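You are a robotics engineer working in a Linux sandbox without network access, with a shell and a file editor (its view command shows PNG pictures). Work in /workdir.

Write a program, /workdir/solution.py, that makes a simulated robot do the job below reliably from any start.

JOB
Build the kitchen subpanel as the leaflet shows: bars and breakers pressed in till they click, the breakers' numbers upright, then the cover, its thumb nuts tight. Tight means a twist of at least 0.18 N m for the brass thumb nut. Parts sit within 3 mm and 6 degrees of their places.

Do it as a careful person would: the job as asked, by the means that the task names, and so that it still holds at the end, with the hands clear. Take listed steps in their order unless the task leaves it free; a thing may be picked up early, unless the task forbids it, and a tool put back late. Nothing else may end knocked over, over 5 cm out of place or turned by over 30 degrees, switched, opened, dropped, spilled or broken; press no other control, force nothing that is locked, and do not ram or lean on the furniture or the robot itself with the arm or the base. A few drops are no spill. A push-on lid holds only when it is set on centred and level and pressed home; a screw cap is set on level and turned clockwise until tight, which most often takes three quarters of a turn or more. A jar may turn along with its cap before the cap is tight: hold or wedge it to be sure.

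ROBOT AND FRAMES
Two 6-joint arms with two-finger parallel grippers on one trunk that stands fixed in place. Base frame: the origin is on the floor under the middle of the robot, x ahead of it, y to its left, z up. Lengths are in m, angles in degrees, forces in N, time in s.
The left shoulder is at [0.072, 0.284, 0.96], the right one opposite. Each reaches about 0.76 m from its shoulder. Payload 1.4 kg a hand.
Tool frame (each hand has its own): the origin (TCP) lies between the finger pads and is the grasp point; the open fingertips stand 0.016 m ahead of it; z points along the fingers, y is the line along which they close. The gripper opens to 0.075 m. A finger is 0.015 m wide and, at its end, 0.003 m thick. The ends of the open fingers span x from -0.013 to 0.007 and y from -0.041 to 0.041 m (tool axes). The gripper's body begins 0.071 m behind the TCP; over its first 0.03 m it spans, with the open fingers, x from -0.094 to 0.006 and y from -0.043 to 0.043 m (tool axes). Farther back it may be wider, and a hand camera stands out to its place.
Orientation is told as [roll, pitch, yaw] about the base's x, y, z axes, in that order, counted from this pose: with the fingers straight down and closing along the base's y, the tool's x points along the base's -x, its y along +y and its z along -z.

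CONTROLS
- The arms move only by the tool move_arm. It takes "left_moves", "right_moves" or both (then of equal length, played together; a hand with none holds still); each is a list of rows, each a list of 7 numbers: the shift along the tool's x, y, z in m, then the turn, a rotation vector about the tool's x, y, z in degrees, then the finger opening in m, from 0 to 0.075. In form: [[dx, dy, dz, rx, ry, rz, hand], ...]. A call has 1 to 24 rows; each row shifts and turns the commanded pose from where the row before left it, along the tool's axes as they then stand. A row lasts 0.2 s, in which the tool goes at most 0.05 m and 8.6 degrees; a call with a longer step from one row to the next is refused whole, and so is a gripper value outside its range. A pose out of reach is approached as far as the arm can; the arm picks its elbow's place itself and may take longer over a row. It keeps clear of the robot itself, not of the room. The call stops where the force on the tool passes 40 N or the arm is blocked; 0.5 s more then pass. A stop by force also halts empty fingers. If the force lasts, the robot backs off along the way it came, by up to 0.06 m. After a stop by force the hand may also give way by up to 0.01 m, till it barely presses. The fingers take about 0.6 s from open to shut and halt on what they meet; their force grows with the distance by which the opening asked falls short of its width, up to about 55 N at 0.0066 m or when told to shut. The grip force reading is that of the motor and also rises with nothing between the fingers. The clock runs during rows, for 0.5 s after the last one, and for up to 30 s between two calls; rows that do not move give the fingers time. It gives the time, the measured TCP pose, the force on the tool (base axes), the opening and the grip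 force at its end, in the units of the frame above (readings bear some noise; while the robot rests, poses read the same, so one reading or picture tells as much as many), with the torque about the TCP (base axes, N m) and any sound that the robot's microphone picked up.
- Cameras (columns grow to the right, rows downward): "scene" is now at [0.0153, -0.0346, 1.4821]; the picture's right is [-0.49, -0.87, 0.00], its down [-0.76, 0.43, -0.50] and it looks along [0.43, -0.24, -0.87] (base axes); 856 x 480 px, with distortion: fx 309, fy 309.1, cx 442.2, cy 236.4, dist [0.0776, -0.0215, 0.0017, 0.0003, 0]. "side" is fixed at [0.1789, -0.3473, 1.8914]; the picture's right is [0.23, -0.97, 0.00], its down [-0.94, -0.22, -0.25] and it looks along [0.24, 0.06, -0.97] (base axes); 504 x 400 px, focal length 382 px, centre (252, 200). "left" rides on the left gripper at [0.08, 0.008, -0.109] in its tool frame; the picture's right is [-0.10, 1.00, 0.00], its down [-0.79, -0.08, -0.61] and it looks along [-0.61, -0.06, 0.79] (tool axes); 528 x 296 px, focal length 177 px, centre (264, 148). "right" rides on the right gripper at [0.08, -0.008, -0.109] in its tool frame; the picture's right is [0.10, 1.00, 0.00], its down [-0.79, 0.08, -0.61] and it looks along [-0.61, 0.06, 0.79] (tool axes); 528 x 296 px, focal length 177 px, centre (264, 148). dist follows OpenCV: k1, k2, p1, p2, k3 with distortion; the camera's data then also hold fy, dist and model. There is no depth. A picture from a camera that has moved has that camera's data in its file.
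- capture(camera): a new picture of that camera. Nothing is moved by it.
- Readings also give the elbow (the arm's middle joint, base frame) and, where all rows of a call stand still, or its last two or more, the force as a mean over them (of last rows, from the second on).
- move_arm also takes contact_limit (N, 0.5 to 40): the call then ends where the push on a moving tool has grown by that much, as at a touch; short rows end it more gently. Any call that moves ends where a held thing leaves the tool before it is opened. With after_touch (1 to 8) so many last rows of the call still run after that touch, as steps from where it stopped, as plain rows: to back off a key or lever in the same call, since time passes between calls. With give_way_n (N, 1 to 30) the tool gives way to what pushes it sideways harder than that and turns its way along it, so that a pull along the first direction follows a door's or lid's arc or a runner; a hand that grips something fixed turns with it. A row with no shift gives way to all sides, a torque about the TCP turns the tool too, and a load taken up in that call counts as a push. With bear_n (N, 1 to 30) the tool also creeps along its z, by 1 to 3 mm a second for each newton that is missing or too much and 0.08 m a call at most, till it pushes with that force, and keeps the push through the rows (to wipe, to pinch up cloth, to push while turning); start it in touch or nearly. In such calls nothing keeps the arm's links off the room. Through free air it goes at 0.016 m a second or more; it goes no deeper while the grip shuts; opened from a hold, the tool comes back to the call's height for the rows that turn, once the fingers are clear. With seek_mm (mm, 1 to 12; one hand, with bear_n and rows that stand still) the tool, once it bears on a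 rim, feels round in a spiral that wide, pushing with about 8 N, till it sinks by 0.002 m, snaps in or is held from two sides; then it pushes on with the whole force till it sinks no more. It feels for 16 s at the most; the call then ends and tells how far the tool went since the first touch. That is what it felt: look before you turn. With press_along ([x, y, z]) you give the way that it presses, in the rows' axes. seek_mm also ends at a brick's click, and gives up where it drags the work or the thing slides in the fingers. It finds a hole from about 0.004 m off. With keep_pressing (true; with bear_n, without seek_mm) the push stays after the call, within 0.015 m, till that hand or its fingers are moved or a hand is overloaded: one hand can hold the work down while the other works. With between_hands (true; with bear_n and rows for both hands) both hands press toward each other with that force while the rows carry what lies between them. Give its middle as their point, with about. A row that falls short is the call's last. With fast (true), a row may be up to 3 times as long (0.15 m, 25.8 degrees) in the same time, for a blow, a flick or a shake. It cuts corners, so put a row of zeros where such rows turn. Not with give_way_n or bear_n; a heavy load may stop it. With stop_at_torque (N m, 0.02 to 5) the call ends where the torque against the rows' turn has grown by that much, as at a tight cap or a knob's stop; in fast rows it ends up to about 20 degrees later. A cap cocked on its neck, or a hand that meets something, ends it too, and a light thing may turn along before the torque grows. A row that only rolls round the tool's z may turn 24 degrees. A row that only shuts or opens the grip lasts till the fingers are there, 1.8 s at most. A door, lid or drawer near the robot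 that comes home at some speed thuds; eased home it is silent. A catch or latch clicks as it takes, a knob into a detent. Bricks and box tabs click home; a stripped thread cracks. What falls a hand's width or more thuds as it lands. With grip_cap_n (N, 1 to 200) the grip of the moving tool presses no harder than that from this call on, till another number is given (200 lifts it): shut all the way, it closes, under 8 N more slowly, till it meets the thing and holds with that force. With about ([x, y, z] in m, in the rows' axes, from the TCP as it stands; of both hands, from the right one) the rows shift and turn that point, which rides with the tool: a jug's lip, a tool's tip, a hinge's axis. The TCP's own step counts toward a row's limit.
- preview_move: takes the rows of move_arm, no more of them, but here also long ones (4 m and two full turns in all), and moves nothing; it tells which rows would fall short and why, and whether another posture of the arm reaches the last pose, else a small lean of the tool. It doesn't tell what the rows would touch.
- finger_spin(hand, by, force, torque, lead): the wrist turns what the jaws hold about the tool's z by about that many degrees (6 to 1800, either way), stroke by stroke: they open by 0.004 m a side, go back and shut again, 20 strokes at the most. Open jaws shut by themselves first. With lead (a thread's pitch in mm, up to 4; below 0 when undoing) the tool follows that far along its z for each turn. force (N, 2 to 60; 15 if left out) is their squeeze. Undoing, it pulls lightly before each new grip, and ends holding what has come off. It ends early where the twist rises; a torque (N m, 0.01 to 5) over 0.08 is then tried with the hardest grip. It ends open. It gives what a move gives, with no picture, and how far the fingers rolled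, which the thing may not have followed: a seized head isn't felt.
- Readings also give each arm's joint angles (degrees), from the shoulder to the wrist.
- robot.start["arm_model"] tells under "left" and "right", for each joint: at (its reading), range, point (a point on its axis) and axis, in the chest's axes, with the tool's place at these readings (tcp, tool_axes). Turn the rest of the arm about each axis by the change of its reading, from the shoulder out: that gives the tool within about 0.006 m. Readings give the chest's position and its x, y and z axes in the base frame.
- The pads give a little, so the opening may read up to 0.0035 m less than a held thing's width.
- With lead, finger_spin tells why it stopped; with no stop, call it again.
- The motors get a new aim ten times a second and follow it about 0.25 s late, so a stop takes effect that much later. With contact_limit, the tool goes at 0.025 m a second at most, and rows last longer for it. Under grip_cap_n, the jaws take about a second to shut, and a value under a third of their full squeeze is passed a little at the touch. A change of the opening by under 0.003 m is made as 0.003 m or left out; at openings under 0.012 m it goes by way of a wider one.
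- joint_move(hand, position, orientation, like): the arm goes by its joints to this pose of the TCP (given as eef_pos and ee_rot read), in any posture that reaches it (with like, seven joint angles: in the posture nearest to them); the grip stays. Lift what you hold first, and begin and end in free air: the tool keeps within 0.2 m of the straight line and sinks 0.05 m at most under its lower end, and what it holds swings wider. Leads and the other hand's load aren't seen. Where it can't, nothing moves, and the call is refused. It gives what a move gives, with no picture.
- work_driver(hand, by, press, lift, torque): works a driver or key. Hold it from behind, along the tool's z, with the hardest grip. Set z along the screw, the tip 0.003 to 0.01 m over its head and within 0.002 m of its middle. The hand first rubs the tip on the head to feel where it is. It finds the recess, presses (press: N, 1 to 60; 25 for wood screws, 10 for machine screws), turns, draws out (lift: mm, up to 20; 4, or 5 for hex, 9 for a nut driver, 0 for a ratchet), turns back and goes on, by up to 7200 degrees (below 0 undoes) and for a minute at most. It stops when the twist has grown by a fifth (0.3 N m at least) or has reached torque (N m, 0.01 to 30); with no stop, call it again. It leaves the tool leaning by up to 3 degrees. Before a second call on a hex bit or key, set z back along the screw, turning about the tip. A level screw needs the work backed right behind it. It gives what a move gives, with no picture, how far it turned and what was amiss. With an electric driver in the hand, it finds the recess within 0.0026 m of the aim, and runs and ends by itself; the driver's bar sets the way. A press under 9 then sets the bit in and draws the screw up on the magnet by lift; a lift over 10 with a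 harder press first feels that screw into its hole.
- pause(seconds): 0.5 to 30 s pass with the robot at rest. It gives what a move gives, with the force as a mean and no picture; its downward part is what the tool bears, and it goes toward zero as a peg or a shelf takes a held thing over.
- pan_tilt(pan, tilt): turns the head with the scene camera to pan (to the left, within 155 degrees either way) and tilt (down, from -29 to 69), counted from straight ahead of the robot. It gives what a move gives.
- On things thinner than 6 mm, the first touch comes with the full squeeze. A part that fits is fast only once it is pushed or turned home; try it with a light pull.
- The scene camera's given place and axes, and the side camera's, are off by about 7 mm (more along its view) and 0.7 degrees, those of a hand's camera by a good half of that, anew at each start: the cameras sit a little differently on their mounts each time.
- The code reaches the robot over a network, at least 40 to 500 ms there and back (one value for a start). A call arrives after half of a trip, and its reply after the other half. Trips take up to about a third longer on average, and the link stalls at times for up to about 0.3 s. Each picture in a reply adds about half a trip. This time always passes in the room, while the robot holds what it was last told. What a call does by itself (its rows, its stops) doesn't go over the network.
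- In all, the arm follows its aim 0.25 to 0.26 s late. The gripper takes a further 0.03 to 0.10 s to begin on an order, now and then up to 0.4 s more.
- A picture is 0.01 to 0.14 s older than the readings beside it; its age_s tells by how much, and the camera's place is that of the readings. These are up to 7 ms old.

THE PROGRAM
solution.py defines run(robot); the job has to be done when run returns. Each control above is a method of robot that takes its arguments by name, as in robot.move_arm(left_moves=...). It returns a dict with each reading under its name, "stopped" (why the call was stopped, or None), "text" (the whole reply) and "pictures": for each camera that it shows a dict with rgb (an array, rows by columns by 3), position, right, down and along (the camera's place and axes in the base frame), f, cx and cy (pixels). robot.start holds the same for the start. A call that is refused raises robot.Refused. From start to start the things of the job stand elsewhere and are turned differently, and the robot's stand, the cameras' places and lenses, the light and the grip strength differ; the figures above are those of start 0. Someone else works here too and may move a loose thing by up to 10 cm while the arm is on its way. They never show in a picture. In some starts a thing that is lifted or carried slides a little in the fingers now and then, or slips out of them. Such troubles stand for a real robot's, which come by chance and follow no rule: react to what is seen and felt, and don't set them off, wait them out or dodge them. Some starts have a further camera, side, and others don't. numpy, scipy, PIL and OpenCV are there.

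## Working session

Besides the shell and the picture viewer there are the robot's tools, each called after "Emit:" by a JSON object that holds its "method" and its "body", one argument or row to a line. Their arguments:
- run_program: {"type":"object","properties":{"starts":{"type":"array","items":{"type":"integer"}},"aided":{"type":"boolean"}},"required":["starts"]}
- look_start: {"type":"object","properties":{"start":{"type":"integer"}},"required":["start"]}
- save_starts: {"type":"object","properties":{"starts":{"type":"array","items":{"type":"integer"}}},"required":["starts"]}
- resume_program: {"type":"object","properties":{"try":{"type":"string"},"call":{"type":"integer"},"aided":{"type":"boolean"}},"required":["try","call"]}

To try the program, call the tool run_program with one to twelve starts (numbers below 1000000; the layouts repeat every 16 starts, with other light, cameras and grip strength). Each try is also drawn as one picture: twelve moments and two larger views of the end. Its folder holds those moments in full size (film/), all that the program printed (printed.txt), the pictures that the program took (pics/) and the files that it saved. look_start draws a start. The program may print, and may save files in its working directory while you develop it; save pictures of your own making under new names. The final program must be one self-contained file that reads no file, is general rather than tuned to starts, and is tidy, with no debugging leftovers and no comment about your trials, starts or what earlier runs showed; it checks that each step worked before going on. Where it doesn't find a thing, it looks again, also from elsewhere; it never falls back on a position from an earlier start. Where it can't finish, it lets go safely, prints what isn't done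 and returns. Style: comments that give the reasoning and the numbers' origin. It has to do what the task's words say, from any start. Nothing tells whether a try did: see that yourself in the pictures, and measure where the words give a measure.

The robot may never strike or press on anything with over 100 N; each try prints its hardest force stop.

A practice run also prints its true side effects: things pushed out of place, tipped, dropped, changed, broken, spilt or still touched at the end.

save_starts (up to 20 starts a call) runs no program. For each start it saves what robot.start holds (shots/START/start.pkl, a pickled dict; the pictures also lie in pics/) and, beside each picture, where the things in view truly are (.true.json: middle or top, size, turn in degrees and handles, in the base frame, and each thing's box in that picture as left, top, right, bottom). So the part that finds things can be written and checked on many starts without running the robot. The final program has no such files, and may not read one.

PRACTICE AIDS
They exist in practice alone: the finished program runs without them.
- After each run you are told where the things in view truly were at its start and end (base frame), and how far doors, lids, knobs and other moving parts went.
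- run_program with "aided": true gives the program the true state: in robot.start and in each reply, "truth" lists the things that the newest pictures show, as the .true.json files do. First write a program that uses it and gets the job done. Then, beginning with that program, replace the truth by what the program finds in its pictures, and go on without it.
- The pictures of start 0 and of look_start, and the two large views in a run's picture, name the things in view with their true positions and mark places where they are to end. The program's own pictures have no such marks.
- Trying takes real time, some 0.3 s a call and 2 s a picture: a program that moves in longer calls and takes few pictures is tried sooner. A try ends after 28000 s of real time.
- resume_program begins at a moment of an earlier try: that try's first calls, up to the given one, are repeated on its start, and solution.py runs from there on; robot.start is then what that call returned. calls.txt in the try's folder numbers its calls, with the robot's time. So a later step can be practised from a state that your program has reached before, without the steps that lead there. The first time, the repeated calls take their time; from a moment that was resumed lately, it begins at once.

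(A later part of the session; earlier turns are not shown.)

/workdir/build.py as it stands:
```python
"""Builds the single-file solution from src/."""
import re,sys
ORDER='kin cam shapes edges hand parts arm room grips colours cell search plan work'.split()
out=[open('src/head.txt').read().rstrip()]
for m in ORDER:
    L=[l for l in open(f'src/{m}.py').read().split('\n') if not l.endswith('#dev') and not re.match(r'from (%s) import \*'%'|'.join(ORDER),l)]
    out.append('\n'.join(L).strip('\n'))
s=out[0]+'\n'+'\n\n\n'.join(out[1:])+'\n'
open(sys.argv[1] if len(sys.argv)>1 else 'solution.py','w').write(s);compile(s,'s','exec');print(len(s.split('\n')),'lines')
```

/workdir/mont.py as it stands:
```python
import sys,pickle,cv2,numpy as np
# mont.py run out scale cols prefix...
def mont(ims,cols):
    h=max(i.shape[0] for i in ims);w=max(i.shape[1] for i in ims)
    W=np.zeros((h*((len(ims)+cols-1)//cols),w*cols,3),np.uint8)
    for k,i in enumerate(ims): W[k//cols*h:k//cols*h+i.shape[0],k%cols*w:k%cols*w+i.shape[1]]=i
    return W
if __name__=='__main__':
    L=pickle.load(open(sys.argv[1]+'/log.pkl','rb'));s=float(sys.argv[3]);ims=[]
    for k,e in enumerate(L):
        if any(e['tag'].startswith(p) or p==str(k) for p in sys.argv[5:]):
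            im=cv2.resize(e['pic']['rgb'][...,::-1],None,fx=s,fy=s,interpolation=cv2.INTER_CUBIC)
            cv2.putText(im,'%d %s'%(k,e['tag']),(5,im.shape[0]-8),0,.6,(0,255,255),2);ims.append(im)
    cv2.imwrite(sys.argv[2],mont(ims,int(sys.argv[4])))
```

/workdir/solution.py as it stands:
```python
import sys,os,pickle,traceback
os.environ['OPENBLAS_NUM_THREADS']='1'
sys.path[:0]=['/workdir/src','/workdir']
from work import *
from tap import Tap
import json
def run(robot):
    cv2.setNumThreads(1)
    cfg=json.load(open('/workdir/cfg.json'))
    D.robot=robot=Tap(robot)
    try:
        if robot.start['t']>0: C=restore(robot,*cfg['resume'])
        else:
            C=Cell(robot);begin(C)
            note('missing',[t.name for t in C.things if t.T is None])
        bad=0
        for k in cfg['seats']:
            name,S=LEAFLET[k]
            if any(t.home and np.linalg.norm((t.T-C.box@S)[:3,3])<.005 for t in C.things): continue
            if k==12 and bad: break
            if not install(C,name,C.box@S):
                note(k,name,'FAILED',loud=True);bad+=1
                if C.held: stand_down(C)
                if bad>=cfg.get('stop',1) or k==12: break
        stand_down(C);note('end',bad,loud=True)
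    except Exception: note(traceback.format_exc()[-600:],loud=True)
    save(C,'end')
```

Emit:
{"method": "run_program", "body": {
  "starts": [17,18,20,28,29,30,31,23],
  "aided": true
}}

```text
start 17: the program ran to its end; ended at 1895 s after 1164 calls; force stops 0; side effects: none; picture: runs/040_start17/film.png
truly, at the start (base frame, m): grey subpanel cover middle [0.517, 0.306, 0.74], turned 0.0 degrees; red breaker middle [0.501, -0.222, 0.742], turned 66.0 degrees; blue breaker middle [0.47, -0.399, 0.742], turned -66.0 degrees; white breaker middle [0.616, -0.375, 0.742], turned 147.0 degrees; wide green breaker middle [0.716, -0.079, 0.755], turned -20.0 degrees; red breaker middle [0.321, -0.164, 0.742], turned -18.0 degrees; red breaker middle [0.391, -0.27, 0.742], turned 93.0 degrees; blue breaker middle [0.38, -0.335, 0.764], turned -88.0 degrees; white breaker middle [0.355, -0.399, 0.742], turned -54.0 degrees; blue breaker middle [0.669, -0.238, 0.742], turned -77.0 degrees; short neutral bar middle [0.351, 0.073, 0.737], turned -62.0 degrees; short neutral bar middle [0.425, -0.002, 0.737], turned 92.0 degrees; long brass ground bar middle [0.416, 0.106, 0.737], turned 82.0 degrees; brass thumb nut middle [0.32, 0.188, 0.738], turned -46.0 degrees; brass thumb nut middle [0.379, -0.026, 0.738], turned 85.0 degrees; brass thumb nut middle [0.418, -0.167, 0.738], turned -94.0 degrees
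truly, at the end (base frame, m): grey subpanel cover middle [0.517, 0.306, 0.74], turned 0.0 degrees; red breaker middle [0.501, -0.222, 0.742], turned 66.0 degrees; blue breaker middle [0.47, -0.399, 0.742], turned -66.0 degrees; white breaker middle [0.616, -0.375, 0.742], turned 147.0 degrees; wide green breaker middle [0.745, -0.163, 0.755], turned 6.0 degrees; red breaker middle [0.321, -0.164, 0.742], turned -18.0 degrees; red breaker middle [0.391, -0.27, 0.742], turned 93.0 degrees; blue breaker middle [0.38, -0.335, 0.764], turned -88.0 degrees; white breaker middle [0.355, -0.399, 0.742], turned -54.0 degrees; blue breaker middle [0.669, -0.238, 0.742], turned -77.0 degrees; short neutral bar middle [0.482, 0.058, 0.766], turned 90.0 degrees; short neutral bar middle [0.482, -0.058, 0.766], turned -90.0 degrees; long brass ground bar middle [0.615, 0.0, 0.765], turned 90.0 degrees; brass thumb nut middle [0.32, 0.188, 0.738], turned -46.0 degrees; brass thumb nut middle [0.379, -0.026, 0.738], turned 85.0 degrees; brass thumb nut middle [0.418, -0.167, 0.738], turned -94.0 degrees
954 t1536 0 ground bar FAILED
1164 t1894 end 1

start 18: the program ran to its end; ended at 425 s after 210 calls; force stops 0; side effects: none; picture: runs/040_start18/film.png
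truly, at the start (base frame, m): grey subpanel cover middle [0.529, 0.315, 0.74], turned 11.0 degrees; red breaker middle [0.688, -0.309, 0.742], turned 147.0 degrees; blue breaker middle [0.639, -0.459, 0.742], turned -14.0 degrees; white breaker middle [0.475, -0.263, 0.742], turned -18.0 degrees; wide green breaker middle [0.509, -0.374, 0.755], turned -156.0 degrees; red breaker middle [0.403, -0.205, 0.742], turned -18.0 degrees; red breaker middle [0.664, -0.192, 0.742], turned 117.0 degrees; blue breaker middle [0.574, -0.239, 0.742], turned -176.0 degrees; white breaker middle [0.347, -0.299, 0.742], turned -69.0 degrees; blue breaker middle [0.394, -0.469, 0.742], turned 84.0 degrees; short neutral bar middle [0.423, 0.13, 0.742], turned -95.0 degrees; short neutral bar middle [0.4, 0.034, 0.742], turned -55.0 degrees; long brass ground bar middle [0.403, -0.091, 0.742], turned -93.0 degrees; brass thumb nut middle [0.36, 0.139, 0.738], turned 156.0 degrees; brass thumb nut middle [0.351, -0.052, 0.738], turned -157.0 degrees; brass thumb nut middle [0.331, 0.082, 0.738], turned 110.0 degrees
truly, at the end (base frame, m): grey subpanel cover middle [0.529, 0.315, 0.74], turned 11.0 degrees; red breaker middle [0.688, -0.309, 0.742], turned 147.0 degrees; blue breaker middle [0.639, -0.459, 0.742], turned -14.0 degrees; white breaker middle [0.475, -0.263, 0.742], turned -18.0 degrees; wide green breaker middle [0.509, -0.374, 0.755], turned -156.0 degrees; red breaker middle [0.403, -0.205, 0.742], turned -18.0 degrees; red breaker middle [0.664, -0.192, 0.742], turned 117.0 degrees; blue breaker middle [0.574, -0.239, 0.742], turned -176.0 degrees; white breaker middle [0.347, -0.299, 0.742], turned -69.0 degrees; blue breaker middle [0.394, -0.469, 0.742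], turned 84.0 degrees; short neutral bar middle [0.482, -0.058, 0.766], turned 90.0 degrees; short neutral bar middle [0.482, 0.058, 0.766], turned -90.0 degrees; long brass ground bar middle [0.618, 0.0, 0.766], turned -90.0 degrees; brass thumb nut middle [0.36, 0.139, 0.738], turned 156.0 degrees; brass thumb nut middle [0.351, -0.052, 0.738], turned -157.0 degrees; brass thumb nut middle [0.331, 0.082, 0.738], turned 110.0 degrees
210 t425 end 0

start 20: the program ran to its end; ended at 942 s after 542 calls; force stops 0; side effects: none; picture: runs/040_start20/film.png
truly, at the start (base frame, m): grey subpanel cover middle [0.575, 0.229, 0.74], turned 4.0 degrees; red breaker middle [0.367, -0.461, 0.742], turned -160.0 degrees; blue breaker middle [0.498, -0.347, 0.742], turned 163.0 degrees; white breaker middle [0.474, -0.269, 0.764], turned -87.0 degrees; wide green breaker middle [0.708, -0.257, 0.755], turned 78.0 degrees; red breaker middle [0.565, -0.455, 0.742], turned 6.0 degrees; red breaker middle [0.449, -0.464, 0.742], turned 5.0 degrees; blue breaker middle [0.584, -0.254, 0.742], turned 20.0 degrees; white breaker middle [0.367, -0.34, 0.742], turned -155.0 degrees; blue breaker middle [0.631, -0.366, 0.764], turned -84.0 degrees; short neutral bar middle [0.422, 0.063, 0.742], turned -98.0 degrees; short neutral bar middle [0.414, -0.047, 0.737], turned 44.0 degrees; long brass ground bar middle [0.411, -0.177, 0.737], turned 127.0 degrees; brass thumb nut middle [0.349, 0.047, 0.738], turned -163.0 degrees; brass thumb nut middle [0.346, -0.007, 0.738], turned 164.0 degrees; brass thumb nut middle [0.345, -0.093, 0.738], turned -44.0 degrees
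truly, at the end (base frame, m): grey subpanel cover middle [0.575, 0.229, 0.74], turned 4.0 degrees; red breaker middle [0.367, -0.461, 0.742], turned -160.0 degrees; blue breaker middle [0.498, -0.347, 0.742], turned 163.0 degrees; white breaker middle [0.474, -0.269, 0.764], turned -87.0 degrees; wide green breaker middle [0.676, -0.288, 0.755], turned 41.0 degrees; red breaker middle [0.565, -0.455, 0.742], turned 6.0 degrees; red breaker middle [0.449, -0.464, 0.742], turned 5.0 degrees; blue breaker middle [0.584, -0.254, 0.742], turned 20.0 degrees; white breaker middle [0.367, -0.34, 0.742], turned -155.0 degrees; blue breaker middle [0.631, -0.366, 0.764], turned -84.0 degrees; short neutral bar middle [0.482, 0.008, 0.766], turned -90.0 degrees; short neutral bar middle [0.482, -0.108, 0.766], turned -90.0 degrees; long brass ground bar middle [0.618, -0.05, 0.766], turned -90.0 degrees; brass thumb nut middle [0.349, 0.047, 0.738], turned -163.0 degrees; brass thumb nut middle [0.346, -0.007, 0.738], turned 164.0 degrees; brass thumb nut middle [0.345, -0.093, 0.738], turned -44.0 degrees
542 t942 end 0

start 28: the program ran to its end; ended at 925 s after 485 calls; force stops 0; side effects: none; picture: runs/040_start28/film.png
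truly, at the start (base frame, m): grey subpanel cover middle [0.493, 0.314, 0.74], turned 1.0 degrees; red breaker middle [0.501, -0.294, 0.742], turned -111.0 degrees; blue breaker middle [0.383, -0.263, 0.764], turned -91.0 degrees; white breaker middle [0.489, -0.21, 0.742], turned -164.0 degrees; wide green breaker middle [0.685, -0.214, 0.755], turned 123.0 degrees; red breaker middle [0.38, -0.22, 0.764], turned -92.0 degrees; red breaker middle [0.311, -0.377, 0.742], turned -176.0 degrees; blue breaker middle [0.486, -0.414, 0.742], turned 26.0 degrees; white breaker middle [0.632, -0.44, 0.742], turned -54.0 degrees; blue breaker middle [0.384, -0.339, 0.742], turned -24.0 degrees; short neutral bar middle [0.391, 0.161, 0.737], turned 167.0 degrees; short neutral bar middle [0.412, -0.004, 0.742], turned -108.0 degrees; long brass ground bar middle [0.345, -0.021, 0.737], turned 64.0 degrees; brass thumb nut middle [0.364, 0.065, 0.738], turned -123.0 degrees; brass thumb nut middle [0.335, -0.168, 0.738], turned 171.0 degrees; brass thumb nut middle [0.318, 0.141, 0.738], turned 97.0 degrees
truly, at the end (base frame, m): grey subpanel cover middle [0.493, 0.314, 0.74], turned 1.0 degrees; red breaker middle [0.501, -0.294, 0.742], turned -111.0 degrees; blue breaker middle [0.383, -0.263, 0.764], turned -91.0 degrees; white breaker middle [0.489, -0.21, 0.742], turned -164.0 degrees; wide green breaker middle [0.685, -0.214, 0.755], turned 123.0 degrees; red breaker middle [0.38, -0.22, 0.764], turned -92.0 degrees; red breaker middle [0.311, -0.377, 0.742], turned -176.0 degrees; blue breaker middle [0.486, -0.414, 0.742], turned 26.0 degrees; white breaker middle [0.632, -0.44, 0.742], turned -54.0 degrees; blue breaker middle [0.384, -0.339, 0.742],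 turned -24.0 degrees; short neutral bar middle [0.482, -0.058, 0.766], turned 90.0 degrees; short neutral bar middle [0.482, 0.058, 0.766], turned -90.0 degrees; long brass ground bar middle [0.618, 0.0, 0.766], turned 90.0 degrees; brass thumb nut middle [0.364, 0.065, 0.738], turned -123.0 degrees; brass thumb nut middle [0.335, -0.168, 0.738], turned 171.0 degrees; brass thumb nut middle [0.318, 0.141, 0.738], turned 97.0 degrees
485 t925 end 0

start 29: the program ran to its end; ended at 683 s after 303 calls; force stops 0; side effects: none; picture: runs/040_start29/film.png
truly, at the start (base frame, m): grey subpanel cover middle [0.488, 0.414, 0.74], turned 6.0 degrees; red breaker middle [0.477, -0.294, 0.742], turned 65.0 degrees; blue breaker middle [0.358, -0.35, 0.742], turned -119.0 degrees; white breaker middle [0.652, -0.321, 0.742], turned 159.0 degrees; wide green breaker middle [0.69, -0.078, 0.755], turned -129.0 degrees; red breaker middle [0.509, -0.105, 0.742], turned -142.0 degrees; red breaker middle [0.484, -0.213, 0.742], turned -120.0 degrees; blue breaker middle [0.375, -0.252, 0.742], turned -135.0 degrees; white breaker middle [0.377, -0.13, 0.742], turned -138.0 degrees; blue breaker middle [0.671, -0.201, 0.742], turned -5.0 degrees; short neutral bar middle [0.396, 0.014, 0.737], turned 53.0 degrees; short neutral bar middle [0.424, 0.104, 0.742], turned -91.0 degrees; long brass ground bar middle [0.331, 0.079, 0.742], turned -92.0 degrees; brass thumb nut middle [0.427, 0.201, 0.738], turned 56.0 degrees; brass thumb nut middle [0.334, 0.197, 0.738], turned 6.0 degrees; brass thumb nut middle [0.375, 0.097, 0.738], turned 81.0 degrees
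truly, at the end (base frame, m): grey subpanel cover middle [0.488, 0.414, 0.74], turned 6.0 degrees; red breaker middle [0.477, -0.294, 0.742], turned 65.0 degrees; blue breaker middle [0.358, -0.35, 0.742], turned -119.0 degrees; white breaker middle [0.652, -0.321, 0.742], turned 159.0 degrees; wide green breaker middle [0.625, -0.12, 0.755], turned -97.0 degrees; red breaker middle [0.509, -0.105, 0.742], turned -142.0 degrees; red breaker middle [0.484, -0.213, 0.742], turned -120.0 degrees; blue breaker middle [0.375, -0.252, 0.742], turned -135.0 degrees; white breaker middle [0.377, -0.13, 0.742], turned -138.0 degrees; blue breaker middle [0.671, -0.201, 0.742], turned -5.0 degrees; short neutral bar middle [0.482, 0.042, 0.766], turned 89.0 degrees; short neutral bar middle [0.482, 0.158, 0.766], turned 90.0 degrees; long brass ground bar middle [0.618, 0.1, 0.766], turned 90.0 degrees; brass thumb nut middle [0.427, 0.201, 0.738], turned 56.0 degrees; brass thumb nut middle [0.334, 0.197, 0.738], turned 6.0 degrees; brass thumb nut middle [0.375, 0.097, 0.738], turned 81.0 degrees
303 t683 end 0

start 30: the program ran to its end; ended at 1360 s after 737 calls; force stops 0; side effects: none; picture: runs/040_start30/film.png
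truly, at the start (base frame, m): grey subpanel cover middle [0.535, 0.357, 0.74], turned -1.0 degrees; red breaker middle [0.58, -0.203, 0.742], turned -164.0 degrees; blue breaker middle [0.367, -0.354, 0.742], turned 178.0 degrees; white breaker middle [0.433, -0.363, 0.764], turned -38.0 degrees; wide green breaker middle [0.697, -0.216, 0.755], turned 125.0 degrees; red breaker middle [0.466, -0.255, 0.742], turned 155.0 degrees; red breaker middle [0.646, -0.34, 0.742], turned -114.0 degrees; blue breaker middle [0.369, -0.207, 0.742], turned -7.0 degrees; white breaker middle [0.39, 0.026, 0.742], turned -60.0 degrees; blue breaker middle [0.517, -0.365, 0.742], turned 176.0 degrees; short neutral bar middle [0.426, 0.206, 0.737], turned 171.0 degrees; short neutral bar middle [0.47, 0.072, 0.742], turned -89.0 degrees; long brass ground bar middle [0.469, -0.047, 0.737], turned -72.0 degrees; brass thumb nut middle [0.434, 0.142, 0.738], turned -166.0 degrees; brass thumb nut middle [0.388, 0.084, 0.738], turned 29.0 degrees; brass thumb nut middle [0.46, -0.156, 0.738], turned 64.0 degrees
truly, at the end (base frame, m): grey subpanel cover middle [0.535, 0.357, 0.74], turned -1.0 degrees; red breaker middle [0.58, -0.203, 0.742], turned -164.0 degrees; blue breaker middle [0.367, -0.354, 0.742], turned 178.0 degrees; white breaker middle [0.433, -0.363, 0.764], turned -38.0 degrees; wide green breaker middle [0.697, -0.216, 0.755], turned 125.0 degrees; red breaker middle [0.466, -0.255, 0.742], turned 155.0 degrees; red breaker middle [0.646, -0.34, 0.742], turned -114.0 degrees; blue breaker middle [0.369, -0.207, 0.742], turned -7.0 degrees; white breaker middle [0.39, 0.026, 0.742], turned -60.0 degrees; blue breaker middle [0.517, -0.365, 0.742], turned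 176.0 degrees; short neutral bar middle [0.532, -0.008, 0.766], turned -90.0 degrees; short neutral bar middle [0.532, 0.108, 0.766], turned 89.0 degrees; long brass ground bar middle [0.668, 0.05, 0.766], turned -90.0 degrees; brass thumb nut middle [0.434, 0.142, 0.738], turned -166.0 degrees; brass thumb nut middle [0.388, 0.084, 0.738], turned 29.0 degrees; brass thumb nut middle [0.46, -0.156, 0.738], turned 64.0 degrees
737 t1360 end 0

start 31: the program ran to its end; ended at 1076 s after 640 calls; force stops 0; side effects: none; picture: runs/040_start31/film.png
truly, at the start (base frame, m): grey subpanel cover middle [0.582, 0.294, 0.74], turned 8.0 degrees; red breaker middle [0.704, -0.425, 0.742], turned 110.0 degrees; blue breaker middle [0.48, -0.352, 0.742], turned -61.0 degrees; white breaker middle [0.539, -0.223, 0.742], turned 109.0 degrees; wide green breaker middle [0.668, -0.215, 0.755], turned -157.0 degrees; red breaker middle [0.383, -0.177, 0.742], turned -5.0 degrees; red breaker middle [0.582, -0.346, 0.742], turned 171.0 degrees; blue breaker middle [0.368, -0.284, 0.742], turned -3.0 degrees; white breaker middle [0.392, -0.483, 0.742], turned 49.0 degrees; blue breaker middle [0.686, -0.322, 0.742], turned 176.0 degrees; short neutral bar middle [0.413, 0.103, 0.742], turned -87.0 degrees; short neutral bar middle [0.426, 0.017, 0.742], turned -91.0 degrees; long brass ground bar middle [0.332, -0.037, 0.737], turned 85.0 degrees; brass thumb nut middle [0.368, 0.131, 0.738], turned -152.0 degrees; brass thumb nut middle [0.339, 0.186, 0.738], turned -59.0 degrees; brass thumb nut middle [0.391, -0.058, 0.738], turned -131.0 degrees
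truly, at the end (base frame, m): grey subpanel cover middle [0.582, 0.294, 0.74], turned 8.0 degrees; red breaker middle [0.704, -0.425, 0.742], turned 110.0 degrees; blue breaker middle [0.48, -0.352, 0.742], turned -61.0 degrees; white breaker middle [0.539, -0.223, 0.742], turned 109.0 degrees; wide green breaker middle [0.668, -0.215, 0.755], turned -157.0 degrees; red breaker middle [0.383, -0.177, 0.742], turned -5.0 degrees; red breaker middle [0.582, -0.346, 0.742], turned 171.0 degrees; blue breaker middle [0.368, -0.284, 0.742], turned -3.0 degrees; white breaker middle [0.392, -0.483, 0.742], turned 49.0 degrees; blue breaker middle [0.686, -0.322, 0.742], turned 176.0 degrees; short neutral bar middle [0.482, 0.058, 0.766], turned 90.0 degrees; short neutral bar middle [0.482, -0.058, 0.766], turned -90.0 degrees; long brass ground bar middle [0.618, 0.0, 0.766], turned -90.0 degrees; brass thumb nut middle [0.368, 0.131, 0.738], turned -152.0 degrees; brass thumb nut middle [0.339, 0.186, 0.738], turned -59.0 degrees; brass thumb nut middle [0.391, -0.058, 0.738], turned -131.0 degrees
640 t1076 end 0

start 23: the program ran to its end; ended at 1193 s after 560 calls; force stops 0; side effects: none; picture: runs/040_start23/film.png
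truly, at the start (base frame, m): grey subpanel cover middle [0.472, 0.41, 0.74], turned -2.0 degrees; red breaker middle [0.489, -0.331, 0.764], turned -1.0 degrees; blue breaker middle [0.354, -0.328, 0.742], turned -25.0 degrees; white breaker middle [0.695, -0.29, 0.742], turned -68.0 degrees; wide green breaker middle [0.568, -0.1, 0.764], turned -100.0 degrees; red breaker middle [0.441, -0.33, 0.742], turned 136.0 degrees; red breaker middle [0.478, -0.166, 0.764], turned -83.0 degrees; blue breaker middle [0.427, -0.23, 0.742], turned -94.0 degrees; white breaker middle [0.584, -0.327, 0.742], turned 85.0 degrees; blue breaker middle [0.687, -0.177, 0.742], turned 79.0 degrees; short neutral bar middle [0.425, 0.093, 0.737], turned -92.0 degrees; short neutral bar middle [0.697, -0.081, 0.737], turned 8.0 degrees; long brass ground bar middle [0.446, -0.092, 0.737], turned 167.0 degrees; brass thumb nut middle [0.343, 0.008, 0.738], turned -58.0 degrees; brass thumb nut middle [0.366, 0.081, 0.738], turned -78.0 degrees; brass thumb nut middle [0.341, -0.173, 0.738], turned 22.0 degrees
truly, at the end (base frame, m): grey subpanel cover middle [0.472, 0.41, 0.74], turned -2.0 degrees; red breaker middle [0.489, -0.331, 0.764], turned -1.0 degrees; blue breaker middle [0.354, -0.328, 0.742], turned -25.0 degrees; white breaker middle [0.695, -0.29, 0.742], turned -68.0 degrees; wide green breaker middle [0.56, -0.107, 0.764], turned -111.0 degrees; red breaker middle [0.441, -0.33, 0.742], turned 136.0 degrees; red breaker middle [0.478, -0.166, 0.764], turned -83.0 degrees; blue breaker middle [0.427, -0.23, 0.742], turned -94.0 degrees; white breaker middle [0.584, -0.327, 0.742], turned 85.0 degrees; blue breaker middle [0.697, -0.181, 0.742], turned 76.0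 degrees; short neutral bar middle [0.482, 0.158, 0.766], turned 90.0 degrees; short neutral bar middle [0.482, 0.042, 0.766], turned -91.0 degrees; long brass ground bar middle [0.618, 0.1, 0.766], turned 90.0 degrees; brass thumb nut middle [0.343, 0.008, 0.738], turned -58.0 degrees; brass thumb nut middle [0.366, 0.081, 0.738], turned -78.0 degrees; brass thumb nut middle [0.341, -0.173, 0.738], turned 22.0 degrees
560 t1193 end 0
```

```bash
cd /workdir; python ev.py 040; python build.py /tmp/s.py
```

```text
040_start17 38:dragx2 61:GRSlz20/70Erx40/51U d 80:GRErx40/51U s 112:!camera doesn't see what  d 123:GRElx60/36U 136:!grasp doesn't suit place d 147:GRElx60/36U 158:!grasp doesn't suit place d 169:GRErx40/50Urx50/51U d 188:GRUrx50/52U 254:!bar doesn't find its pocket d 267:GRUrx30/36U 334:!bar doesn't find its pocket d 348:GRUrx30/36U 419:!bar doesn't find its pocket s d 430:GRUrx50/51U 512:!bar doesn't find its pocket d 523:GRUrx50/51U 539:!camera doesn't see what  d 550:GRUrx40/44U sx2 562:!grasp doesn't suit place d 575:GRUrx40/44U sx4 642:!bar doesn't find its pocket d 655:GRUrx30/36U s 739:!bar doesn't find its pocket d 751:GRUrx30/36U 814:!bar doesn't find its pocket d 826:GRUrx40/44U sx3 894:NOTFAST 902:NOMOVEx3 954:FAILED 954:NESlz60/30Erx50/40U d 972:NEErx50/40U P14* 1051:NESry40/40Srz30/60Elx50/40U d 1070:NESrz30/60Elx50/40U d 1088:NEElx50/40U P14* 1164:end 

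040_start18 39:GRUrx40/41U P20* 85:NEUlx20/20U P24* 139:NEUlx30/30Urx10/10U d 158:NEUrx10/10U P24* 210:end 

040_start20 40:drag 52:GRSrz20/70Erx40/50U d 70:GRErx40/50U s 92:!camera doesn't see what  d 105:GRErx40/50U sx4 161:!camera doesn't see what  d 172:GRErx60/34U 235:!bar doesn't find its pocket d 248:GRErx60/32U 318:!bar doesn't find its pocket d 331:GRErx60/34U 344:!grasp doesn't suit place d 356:GRErx60/32U P8* 422:NEUrx30/30U P14* 468:NESrz50/40Elx50/40U d 488:NEElx50/40U P24* 542:end 

040_start23 42:dragx3 80:GRSlz70/20Elx60/34U d 99:GRElx60/34U P14* 149:NEUrx30/30Ulx0/0U 153:replan 153:NESly50/40Ulx0/0U d 174:NEUlx0/0U P14* 257:NEUrx30/30U 271:!fingers missed 273:NEUrx30/30U 276:replan 276:drag 288:NESrz50/40Erx50/40Ulx20/20U d 308:NEErx50/40Ulx20/20U 351:NESrz40/50Elx50/40U 377:NEUlx26/20U 404:NEUlx40/20U 448:NEErx60/30Urx40/40U 451:replan 451:NEErx60/30Urx40/40U 477:NEUlx41/40U 487:!fingers missed 489:NEUlx41/40U 498:NEErx60/30Ulx20/20U d 518:NEUlx20/20U P14* 560:end 

040_start28 34:GRSrz20/70Elx40/51U d 51:GRElx40/51U 131:!bar doesn't find its pocket d 144:GRErx10/10Elx40/51U 154:NOMOVEx2 181:GRSrz30/60Elx40/51U d 198:GRElx40/51U 265:!bar doesn't find its pocket d 278:GRElx40/51U 297:!camera doesn't see what  d 310:GRErz0/0Elx60/36U d 327:GRElx60/36U P12* 392:NEUlx10/10U P24* 428:NESly50/40Ulx40/40U d 445:NEUlx30/30U P24* 485:end 

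040_start29 42:dragx3 87:GRUlx20/23U P21* 139:NEUly40/40Ulx10/10U d 156:NEUlx10/10U P14* 197:NESrz30/60Erx50/40Urx30/30U d 216:NEErx50/40Urx30/30U 219:replan 219:NEErx50/40Urx30/30U 222:replan 222:NEErx50/40Urx30/30U 231:NEErx60/30Urx30/30U d 251:NEUrx30/30U P24* 303:end 

040_start30 40:GRSlz30/60Elx60/38U d 59:GRElx60/38U sx3 136:!bar doesn't find its pocket d 146:GRElx60/38U 207:!bar doesn't find its pocket d 217:GRElx70/31U 227:!grasp doesn't suit place d 237:GRElx70/31U sx12 312:!bar doesn't find its pocket d 322:GRElx60/38U 400:!bar doesn't find its pocket d 412:GRElx60/38U 465:!bar doesn't find its pocket d 476:GRElz20/20Elx40/53U d 496:GRElx40/53U 559:!bar doesn't find its pocket d 571:GRElx40/53U P9* 612:NEUlx20/20U 615:replan 615:NEUlx10/11U 618:replan 618:NEUly40/40Ulx20/20U d 637:NEUlx20/20U P14* 672:NESlz60/30Erx50/40U d 693:NEErx50/40U P22* 737:end 

040_start31 36:GRSrz50/40Elx40/51U s d 52:GRElx40/51U 69:!camera doesn't see what  d 79:GRElx40/51U s 104:!camera doesn't see what  d 115:GRElx60/36U 177:!bar doesn't find its pocket d 189:GRElx60/36U 198:GRSlz50/40Elx70/28U d 215:GRElx70/28U 278:!bar doesn't find its pocket d 288:GRElx70/28U 354:!bar doesn't find its pocket d 364:GRElx60/36U 418:!bar doesn't find its pocket d 429:GRElx60/36U P13* 474:NEUlx10/10U 477:replan 477:NEUly40/40Ulx10/10U 491:!fingers missed 493:NEUlx40/40Ulx10/10U d 513:NEUlx10/10U P24* 552:NEUly50/50Urx20/20U 561:drag 571:NESry50/40Urx20/20U d 591:NEUrx20/20U P24* 640:end 

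2382 lines
```

```bash
cd /workdir; for r in 17 30 31 20; do echo == $r; grep -A1 " worked " runs/040_start$r/notes.txt | grep -v "^--" | paste - - | sed 's/ t[0-9]* worked//; s/\t[0-9]* t[0-9]* watch//' | cut -c1-175 | head -13; done
```

```text
== 17
101 [5.5 -2.1 2.3 1.7] [0.4 5.2 6.6 4.2 0.8 0.7] held 0.00 [0.0 0.0 -0.0 0.0 -0.0 -0.0]  0 0.00 T[2.1 -2.3 -2.8]
222 [9.0 1.8 9.4 7.9] [-0.8 8.7 4.2 1.7 -0.6 0.8] held 0.00 [0.0 0.0 0.0 -0.0 0.0 0.0]  10 0.37 T[1.5 -6.3 0.6]
234 [8.8 1.9 9.4 7.2] [0.6 8.1 4.1 2.4 -0.0 1.0] held 0.00 [0.0 0.0 0.0 0.0 -0.0 -0.0]  0 0.00 T[1.0 -5.6 -0.3]
252 [6.0 -0.8 6.2 6.2] [-1.8 7.1 2.9 0.3 -0.5 0.5] held 0.00 [0.0 0.0 0.0 -0.0 0.0 0.0]  24 0.30 T[1.5 -6.0 1.0]
301 [7.6 2.3 7.5 6.4] [3.6 4.9 -0.9 0.5 0.1 2.2] held 0.70 [-0.2 -0.1 0.6 0.1 0.7 -0.4]  1248 0.57 T[-0.1 -4.6 1.2]
317 [6.3 0.8 6.2 5.1] [3.2 4.6 -1.3 0.5 0.2 -0.6] held 0.64 [0.3 0.0 0.6 -0.1 0.1 -0.3]  1232 0.55 T[-0.8 -4.5 1.6]
332 [5.9 1.1 6.0 4.9] [3.2 5.7 -1.3 1.3 -1.5 0.6] held 0.63 [0.3 -0.0 0.5 -0.3 0.1 -0.3]  1247 0.59 T[-0.4 -5.4 0.7]
371 [11.9 1.6 7.9 6.4] [2.1 5.8 -1.1 1.1 0.8 0.5] held 0.58 [0.8 0.0 0.9 -0.1 0.6 0.0]  1253 0.56 T[-0.8 -5.6 1.4]
394 [7.9 2.3 8.2 7.4] [2.2 6.2 -0.3 1.2 -1.3 0.5] held 0.58 [0.5 0.1 0.8 -0.1 0.9 -0.0]  1235 0.55 T[-0.5 -5.9 1.7]
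417 [6.5 0.7 6.3 4.9] [2.0 6.1 -0.7 0.5 -0.7 0.2] held 0.58 [0.8 -0.0 0.8 -0.1 0.5 -0.2]  1230 0.56 T[-0.4 -6.0 1.1]
463 [8.5 1.8 9.1 8.7] [-1.3 10.1 2.3 2.5 -0.7 1.7] held 0.00 [0.0 0.0 -0.0 -0.0 -0.0 0.0]  0 0.00 T[1.0 -7.5 1.6]
485 [8.9 1.7 9.2 8.2] [-0.5 9.4 2.1 3.6 -0.2 0.9] held 0.00 [0.0 0.0 -0.0 -0.0 0.0 -0.0]  0 0.00 T[1.1 -5.6 1.8]
510 [8.1 2.2 8.3 6.6] [0.9 8.4 4.8 -0.7 -1.3 0.5] held 0.59 [1.9 -0.0 1.2 -0.0 0.1 -0.0]  276 0.66 T[-0.1 -8.5 -0.9]
== 30
92 [4.2 -3.0 1.8 0.7] [-4.7 -2.4 19.6 -2.5 -0.8 -2.2] held 0.47 [-2.5 -0.1 -1.7 0.3 0.9 -0.6]  1405 0.62 T[3.3 8.7 -7.3]
108 [-0.7 -13.5 -8.1 -8.6] [2.8 -10.9 10.8 -2.5 -1.8 -1.9] held 0.41 [-2.0 -0.4 -1.4 0.1 1.1 -0.4]  1324 0.57 T[4.0 8.2 -7.4]
134 [7.0 -8.0 -2.7 -3.2] [2.3 -7.1 0.5 2.5 -0.7 0.8] held 0.49 [1.2 0.1 -9.0 0.4 4.9 -0.4] slid 1300 0.57 T[-0.7 7.7 0.8]
169 [0.5 -12.7 -6.8 -7.4] [0.7 -9.5 4.2 -0.9 -0.7 -1.2] held 0.51 [-0.6 -0.2 -0.3 0.2 -0.1 -0.2]  1248 0.57 T[2.0 9.2 -2.9]
188 [1.4 -12.2 -6.0 -6.5] [1.8 -9.5 5.1 0.2 -1.0 -0.4] held 0.55 [-0.8 -0.2 -0.3 0.2 0.1 -0.1]  1235 0.59 T[1.9 9.5 -2.9]
205 [1.8 -11.7 -6.0 -6.8] [1.4 -10.0 4.3 -1.6 -1.2 -0.8] held 0.52 [-0.9 -0.2 -0.3 0.3 0.6 -0.3]  1243 0.58 T[2.3 9.6 -3.0]
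270 [5.7 -10.3 -1.1 -2.8] [-0.3 -5.5 4.7 6.1 -1.7 3.6] held 0.70 [-0.3 -0.3 -8.0 -0.2 1.9 0.1] slid 1347 0.56 T[1.1 9.0 -1.3]
284 [-0.2 -11.3 -5.0 -6.2] [3.7 -2.8 -3.1 -8.7 0.4 -4.4] held 0.72 [15.3 0.2 -14.1 -0.1 -2.9 0.4] slid 1332 0.56 T[-1.3 0.8 2.4]
310 [3.6 -9.6 5.6 2.7] [2.8 1.8 2.0 -1.0 -1.7 -0.7] held 0.70 [3.5 -0.1 -15.1 -0.1 -0.1 0.1] slid 1327 0.56 T[0.0 9.9 1.3]
357 [0.9 -6.9 -1.9 -2.6] [5.0 -5.4 5.8 -1.0 -0.6 -1.1] held 0.42 [-0.9 -0.3 -1.1 0.2 -0.1 -0.2]  1309 0.61 T[1.6 10.1 -2.6]
372 [1.3 -9.9 -3.3 -4.3] [2.2 -5.8 5.0 -0.8 -0.5 -0.1] held 0.42 [-1.1 -0.2 -1.0 0.2 0.5 -0.2]  1293 0.61 T[1.5 9.7 -1.8]
398 [3.2 -5.4 0.1 -0.9] [0.8 -2.6 4.8 -1.8 -1.4 -1.3] held 0.41 [-1.2 -0.2 -1.1 0.2 0.5 -0.3]  1285 0.60 T[0.9 10.2 -1.5]
439 [2.5 -8.0 0.9 -1.6] [-0.1 -1.1 6.3 0.5 1.2 -0.0] held 0.44 [-0.4 -0.1 -0.6 0.2 -0.2 -0.2]  1315 0.61 T[0.4 10.1 -1.2]
== 31
147 [2.8 -3.9 0.2 -1.6] [2.5 -0.6 -0.9 1.0 -0.0 0.7] held 0.63 [-1.0 -0.1 -0.1 -0.1 -1.2 0.0]  1143 0.70 T[-1.0 -0.1 2.3]
162 [3.9 -1.6 3.2 1.8] [5.0 -0.8 0.3 -1.9 -1.2 -0.6] held 0.70 [-0.3 0.1 0.3 0.0 -2.6 -0.0]  1095 0.70 T[-1.2 -0.6 2.1]
175 [7.1 -3.0 3.6 1.8] [2.4 2.0 0.2 0.9 -0.9 0.3] held 0.62 [-0.4 -0.0 0.1 -0.1 -2.3 0.1]  1132 0.68 T[-0.7 0.2 2.2]
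239 [2.6 -3.9 1.5 -0.6] [2.8 -0.4 -0.9 -0.7 0.1 0.8] held 0.67 [0.7 -0.0 0.7 0.1 -3.9 -0.2]  1146 0.63 T[-1.3 0.3 3.2]
252 [1.5 -3.7 1.2 -0.7] [2.8 -1.4 -1.2 -1.2 -0.6 -0.5] held 0.67 [0.9 -0.0 0.7 0.0 -4.5 -0.0]  1125 0.65 T[-1.2 0.1 2.5]
276 [3.2 -3.8 1.4 -1.1] [3.4 -1.7 -1.4 -1.4 -0.9 0.4] held 0.62 [0.9 -0.1 0.6 0.0 -5.1 -0.0]  1121 0.64 T[-1.7 0.5 2.8]
316 [3.2 -3.8 2.0 -0.1] [3.6 -0.0 -1.2 -1.5 0.5 -1.1] held 0.63 [1.0 0.1 0.8 0.0 -4.9 0.0]  1163 0.63 T[-1.2 0.6 3.5]
338 [5.6 -3.9 1.6 -0.5] [3.1 -1.3 -0.9 -0.7 -0.4 0.7] held 0.68 [1.0 0.1 0.9 0.0 -5.1 0.0]  1136 0.65 T[-1.5 0.2 3.3]
352 [3.6 -4.7 1.4 -0.5] [2.6 -0.0 -0.9 -0.1 -0.1 0.6] held 0.60 [0.9 0.0 0.6 0.0 -5.1 -0.0]  1138 0.63 T[-1.0 0.0 3.2]
387 [1.3 -4.4 1.0 -0.9] [3.0 -0.1 -2.1 -0.7 -0.3 -0.2] held 0.62 [0.4 0.0 0.5 -0.1 -3.3 0.1]  1118 0.69 T[-1.4 -0.0 4.5]
404 [2.0 -3.8 0.9 -1.0] [3.9 -1.1 -0.1 0.5 -0.4 0.6] held 0.63 [0.4 -0.0 0.5 -0.0 -3.2 0.0]  1112 0.68 T[-1.3 0.2 4.4]
416 [4.9 -15.5 -8.7 -9.4] [-16.8 -11.0 -2.4 -1.5 2.4 -3.3] held 0.53 [0.5 -0.1 0.7 -0.0 -3.3 -0.1]  1179 0.73 T[-1.1 0.4 3.6]
454 [1.3 -3.9 0.8 -1.2] [2.9 -1.1 -1.9 -0.5 1.0 -0.1] held 0.56 [1.4 0.0 1.1 0.2 -2.4 -0.3]  1123 0.70 T[-1.6 1.0 4.1]
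== 20
144 [7.8 0.2 10.5 8.0] [1.6 8.7 1.7 -1.7 -1.3 0.2] held 0.54 [8.7 0.1 -13.3 -0.0 3.4 0.0] slid 1113 0.66 T[-0.5 -21.0 1.5]
192 [7.5 1.5 7.4 6.1] [2.8 4.7 -0.8 0.9 -0.5 -0.2] held 0.70 [1.9 -0.3 1.5 0.3 3.2 -0.7]  1234 0.62 T[-0.1 -4.6 2.4]
212 [6.7 0.9 6.6 5.3] [3.8 5.0 1.1 0.7 0.3 0.4] held 0.75 [1.9 -0.3 1.6 0.1 3.1 -0.5]  1330 0.63 T[-0.2 -4.8 2.4]
233 [6.3 -0.0 6.1 3.2] [2.6 4.0 0.2 0.7 -1.2 1.2] held 0.71 [2.0 -0.2 1.5 0.2 3.0 -0.7]  1231 0.62 T[-0.7 -3.8 2.4]
276 [6.1 -0.7 6.1 4.9] [2.9 3.4 1.3 0.8 -1.0 -0.5] held 0.76 [-0.8 -0.2 0.2 0.4 3.1 -0.4]  1317 0.61 T[-0.1 -3.3 1.3]
296 [5.9 -0.2 5.9 4.9] [4.2 3.6 1.9 1.0 -1.5 -0.1] held 0.75 [-0.8 -0.3 0.2 -0.2 3.1 -0.1]  1350 0.63 T[-0.3 -3.4 1.8]
316 [6.9 -0.0 6.2 4.7] [7.1 5.0 7.3 1.4 -1.2 0.4] held 0.70 [-0.9 -0.2 0.3 0.1 3.0 -0.3]  1361 0.64 T[-0.2 -3.7 1.3]
382 [8.2 1.8 8.1 6.3] [4.5 5.2 2.4 0.2 -0.1 0.6] held 0.70 [0.4 -0.1 0.7 0.1 2.4 0.0]  1411 0.64 T[0.2 -4.2 1.4]
407 [8.0 0.3 5.8 4.3] [2.3 3.8 -0.4 1.1 -0.1 -0.4] held 0.67 [0.5 -0.2 0.7 0.1 2.5 -0.1]  1380 0.64 T[-0.6 -3.6 1.2]
453 [4.2 -0.5 4.0 3.2] [0.2 2.6 1.2 0.2 0.5 -0.1] held 0.76 [0.1 0.0 0.2 0.1 0.4 0.1]  1352 0.58 T[-0.3 -2.6 0.8]
510 [-0.7 -15.3 -11.0 -12.0] [5.2 -14.4 8.9 -3.8 -1.4 -1.2] held 0.67 [-0.7 -0.1 -0.3 0.0 1.5 0.1]  1369 0.58 T[-0.0 -1.4 -1.8]
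525 [3.4 -0.4 3.4 1.2] [0.1 0.5 3.4 -0.3 0.7 0.4] held 0.52 [-0.8 -0.1 -0.3 -0.1 1.4 -0.0]  1488 0.59 T[-0.2 -1.6 -1.4]
```

```bash
cd /workdir; cat mx.py; grep " watch " runs/040_start17/notes.txt | awk '$1>85 && $1<260' | cut -c1-170
```

```text
import sys,cv2,glob
from mont import mont
# mx.py cols scale RUN:n ... (nearest picture at or before n)
s=float(sys.argv[2]);ims=[]
for a in sys.argv[3:]:
    r,n=a.split(':');run=sorted(glob.glob('runs/%s*'%r))[0]
    n=max(k for k in (int(f.split('/')[-1][:-4]) for f in glob.glob(run+'/m/*.jpg')) if k<=int(n))
    ims.append(cv2.resize(cv2.imread('%s/m/%d.jpg'%(run,n)),(int(1056*s),int(480*s)),interpolation=cv2.INTER_AREA))
cv2.imwrite('v/a.png',mont(ims,int(sys.argv[1])))
92 t227 watch [1.8 -5.0 13.9 -2.6 0.1 -0.7] held 0.76 [1.2 -0.1 0.8 -0.0 -1.1 -0.0]  1223 0.55 T[0.9 -1.5 -2.0]
94 t229 watch [0.3 -0.3 1.1 -0.4 0.1 0.2] held 0.79 [1.1 -0.0 0.7 -0.0 -0.7 0.0]  771 0.53 T[0.6 0.1 -3.2]
102 t243 watch [0.4 5.2 6.6 4.2 0.8 0.7] held 0.00 [0.0 0.0 -0.0 0.0 -0.0 -0.0]  0 0.00 T[2.1 -2.3 -2.8]
107 t247 watch [-0.5 22.8 -4.3 -2.5 -0.4 -0.5] held 0.77 [16.4 0.0 -16.8 0.0 -2.9 -0.0] slid 442 0.58 T[0.3 -24.4 -0.8]
112 t252 watch [0.3 -23.1 -1.6 0.8 -0.2 0.1] held 0.00 [-0.4 0.0 -0.5 -0.2 -2.3 -0.0]  284 0.71 T[-0.2 -0.6 -0.6]
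116 t261 watch [17.8 18.8 31.1 7.0 -6.3 0.1] held 0.76 [1.0 -0.0 0.6 0.0 -1.4 -0.0]  872 0.63 T[-0.4 -2.1 -0.6]
136 t297 watch [5.3 -4.5 21.7 0.9 -2.2 0.9] held 0.47 [-2.7 -0.0 -1.8 -0.1 1.6 0.0]  1320 0.63 T[2.7 9.8 -7.2]
141 t308 watch [7.9 -4.4 31.5 -1.4 -2.5 0.2] held 0.30 [-1.6 -0.2 -1.0 0.1 1.4 -0.3]  81 0.70 T[-1.6 -3.4 2.7]
158 t334 watch [6.7 -5.1 23.4 0.9 -2.4 1.0] held 0.47 [-3.1 -0.0 -1.9 -0.1 1.8 0.2]  1352 0.66 T[2.4 9.4 -6.9]
163 t344 watch [8.4 -3.2 33.1 -1.2 -2.2 0.5] held 0.33 [-2.0 -0.2 -1.2 0.0 1.4 -0.2]  79 0.66 T[-2.9 -4.7 3.1]
181 t381 watch [6.1 -12.0 36.9 -3.1 -3.8 0.6] held 0.65 [1.2 0.0 0.9 0.1 2.0 0.1]  227 0.55 T[0.2 5.7 -7.9]
200 t407 watch [2.8 -3.5 14.1 -3.1 -1.4 -0.4] held 0.46 [0.7 -0.1 0.6 -0.0 -1.3 -0.1]  1328 0.55 T[0.1 -5.2 0.8]
205 t412 watch [-3.0 -0.2 -4.6 -2.2 0.1 -0.9] held 0.48 [1.3 -0.0 0.6 -0.0 -2.2 0.0]  280 0.54 T[-0.1 -4.4 0.5]
210 t417 watch [0.2 -0.8 0.0 -2.4 -0.6 -0.6] held 0.42 [1.2 -0.0 0.6 -0.0 -2.2 0.0]  920 0.53 T[-0.2 -3.7 0.8]
215 t422 watch [0.4 1.0 3.3 0.6 -0.5 -0.2] held 0.51 [0.7 -0.0 0.5 -0.0 0.6 -0.0]  979 0.56 T[-0.4 -4.0 -1.5]
223 t436 watch [-0.8 8.7 4.2 1.7 -0.6 0.8] held 0.00 [0.0 0.0 0.0 -0.0 0.0 0.0]  10 0.37 T[1.5 -6.3 0.6]
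225 t438 watch [-0.9 0.2 -1.0 1.1 0.5 0.3] held 0.55 [0.8 0.0 0.6 0.0 0.7 0.0]  276 0.62 T[-0.3 -5.0 -1.1]
235 t454 watch [0.6 8.1 4.1 2.4 -0.0 1.0] held 0.00 [0.0 0.0 0.0 0.0 -0.0 -0.0]  0 0.00 T[1.0 -5.6 -0.3]
238 t456 watch [0.3 -1.2 2.5 1.1 -0.8 -0.0] held 0.53 [0.6 0.0 0.5 0.0 1.1 -0.0]  806 0.52 T[-0.2 -4.7 -0.6]
243 t461 watch [2.0 -2.6 0.5 -1.0 -0.8 -1.1] held 0.61 [0.8 -0.0 0.5 0.0 0.2 -0.0]  1011 0.54 T[0.1 -3.8 -0.6]
245 t463 watch [0.5 -0.5 0.9 -1.6 -0.9 -0.7] held 0.49 [0.9 -0.0 0.5 -0.0 -0.9 0.0]  1046 0.54 T[-0.4 -4.0 -0.0]
253 t477 watch [-1.8 7.1 2.9 0.3 -0.5 0.5] held 0.00 [0.0 0.0 0.0 -0.0 0.0 0.0]  24 0.30 T[1.5 -6.0 1.0]
258 t486 watch [20.5 -3.3 18.2 -0.9 -5.8 0.5] held 0.61 [0.2 -0.1 0.4 0.0 2.0 -0.1]  52 0.26 T[-4.5 5.7 -4.2]
```

```bash
cd /workdir; python mx.py 3 .6 040_start30:271 040_start30:285 040_start30:311 040_start30:189 040_start17:107 040_start17:302 040_start29:115 040_start18:62 040_start31:148; grep " watch \| gripped \| close " runs/040_start30/notes.txt | awk '$1>236 && $1<312' | cut -c1-150
```

```text
240 t479 close located 578 0.41 [0.9 -2.2 -0.5] [0.3 -0.0 -0.3]
244 t487 gripped [-0.7 0.2 0.7 0.2 -0.0 0.4] w 13.0 of 14.0, open 34 [0 0 40]
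247 t493 watch [12.6 2.2 -0.3 -0.7 -1.6 -1.4] held 0.67 [5.8 0.0 -18.8 0.2 -2.3 -0.2] slid 1367 0.55 T[-2.8 9.6 5.7]
252 t499 watch [-2.8 -1.0 0.2 -0.6 -0.2 -0.2] held 0.69 [4.5 0.1 -16.0 0.2 -3.7 -0.1] slid 1415 0.55 T[-1.4 9.7 2.1]
257 t506 watch [-1.5 0.0 4.4 -1.2 -0.2 1.0] held 0.69 [4.5 -0.1 -14.9 -0.1 -4.2 -0.1] slid 1451 0.57 T[-0.7 9.7 1.8]
262 t513 watch [-2.8 3.0 2.8 8.2 -0.8 4.8] held 0.66 [-0.2 -0.4 -9.9 -0.1 3.8 0.2] slid 1414 0.58 T[0.7 8.9 -0.4]
271 t530 watch [-0.3 -5.5 4.7 6.1 -1.7 3.6] held 0.70 [-0.3 -0.3 -8.0 -0.2 1.9 0.1] slid 1347 0.56 T[1.1 9.0 -1.3]
274 t534 watch [1.6 1.7 -4.9 3.2 0.3 0.9] held 0.65 [0.7 0.1 -11.7 0.1 5.0 -0.3] slid 1368 0.57 T[-0.9 6.8 2.2]
277 t538 watch [-0.8 0.3 -0.0 1.7 0.8 0.2] held 0.70 [-1.2 0.2 -9.8 0.1 6.6 -0.3] slid 1382 0.57 T[-0.5 7.8 0.2]
285 t555 watch [3.7 -2.8 -3.1 -8.7 0.4 -4.4] held 0.72 [15.3 0.2 -14.1 -0.1 -2.9 0.4] slid 1332 0.56 T[-1.3 0.8 2.4]
291 t563 watch [0.0 -8.7 -0.6 -0.7 -0.0 0.5] held 0.68 [6.2 -0.0 -18.4 -0.2 -3.2 0.3] slid 1446 0.56 T[-2.1 10.6 3.8]
296 t569 watch [-0.6 1.6 4.7 2.9 0.3 2.4] held 0.71 [2.8 -0.2 -14.7 -0.2 1.4 0.4] slid 1479 0.55 T[-0.6 9.0 1.5]
301 t576 watch [4.9 -0.8 0.3 0.1 -1.6 0.4] held 0.67 [4.5 0.1 -19.3 0.0 1.1 0.1] slid 1458 0.57 T[-2.8 9.7 5.1]
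311 t596 watch [2.8 1.8 2.0 -1.0 -1.7 -0.7] held 0.70 [3.5 -0.1 -15.1 -0.1 -0.1 0.1] slid 1327 0.56 T[0.0 9.9 1.3]
```

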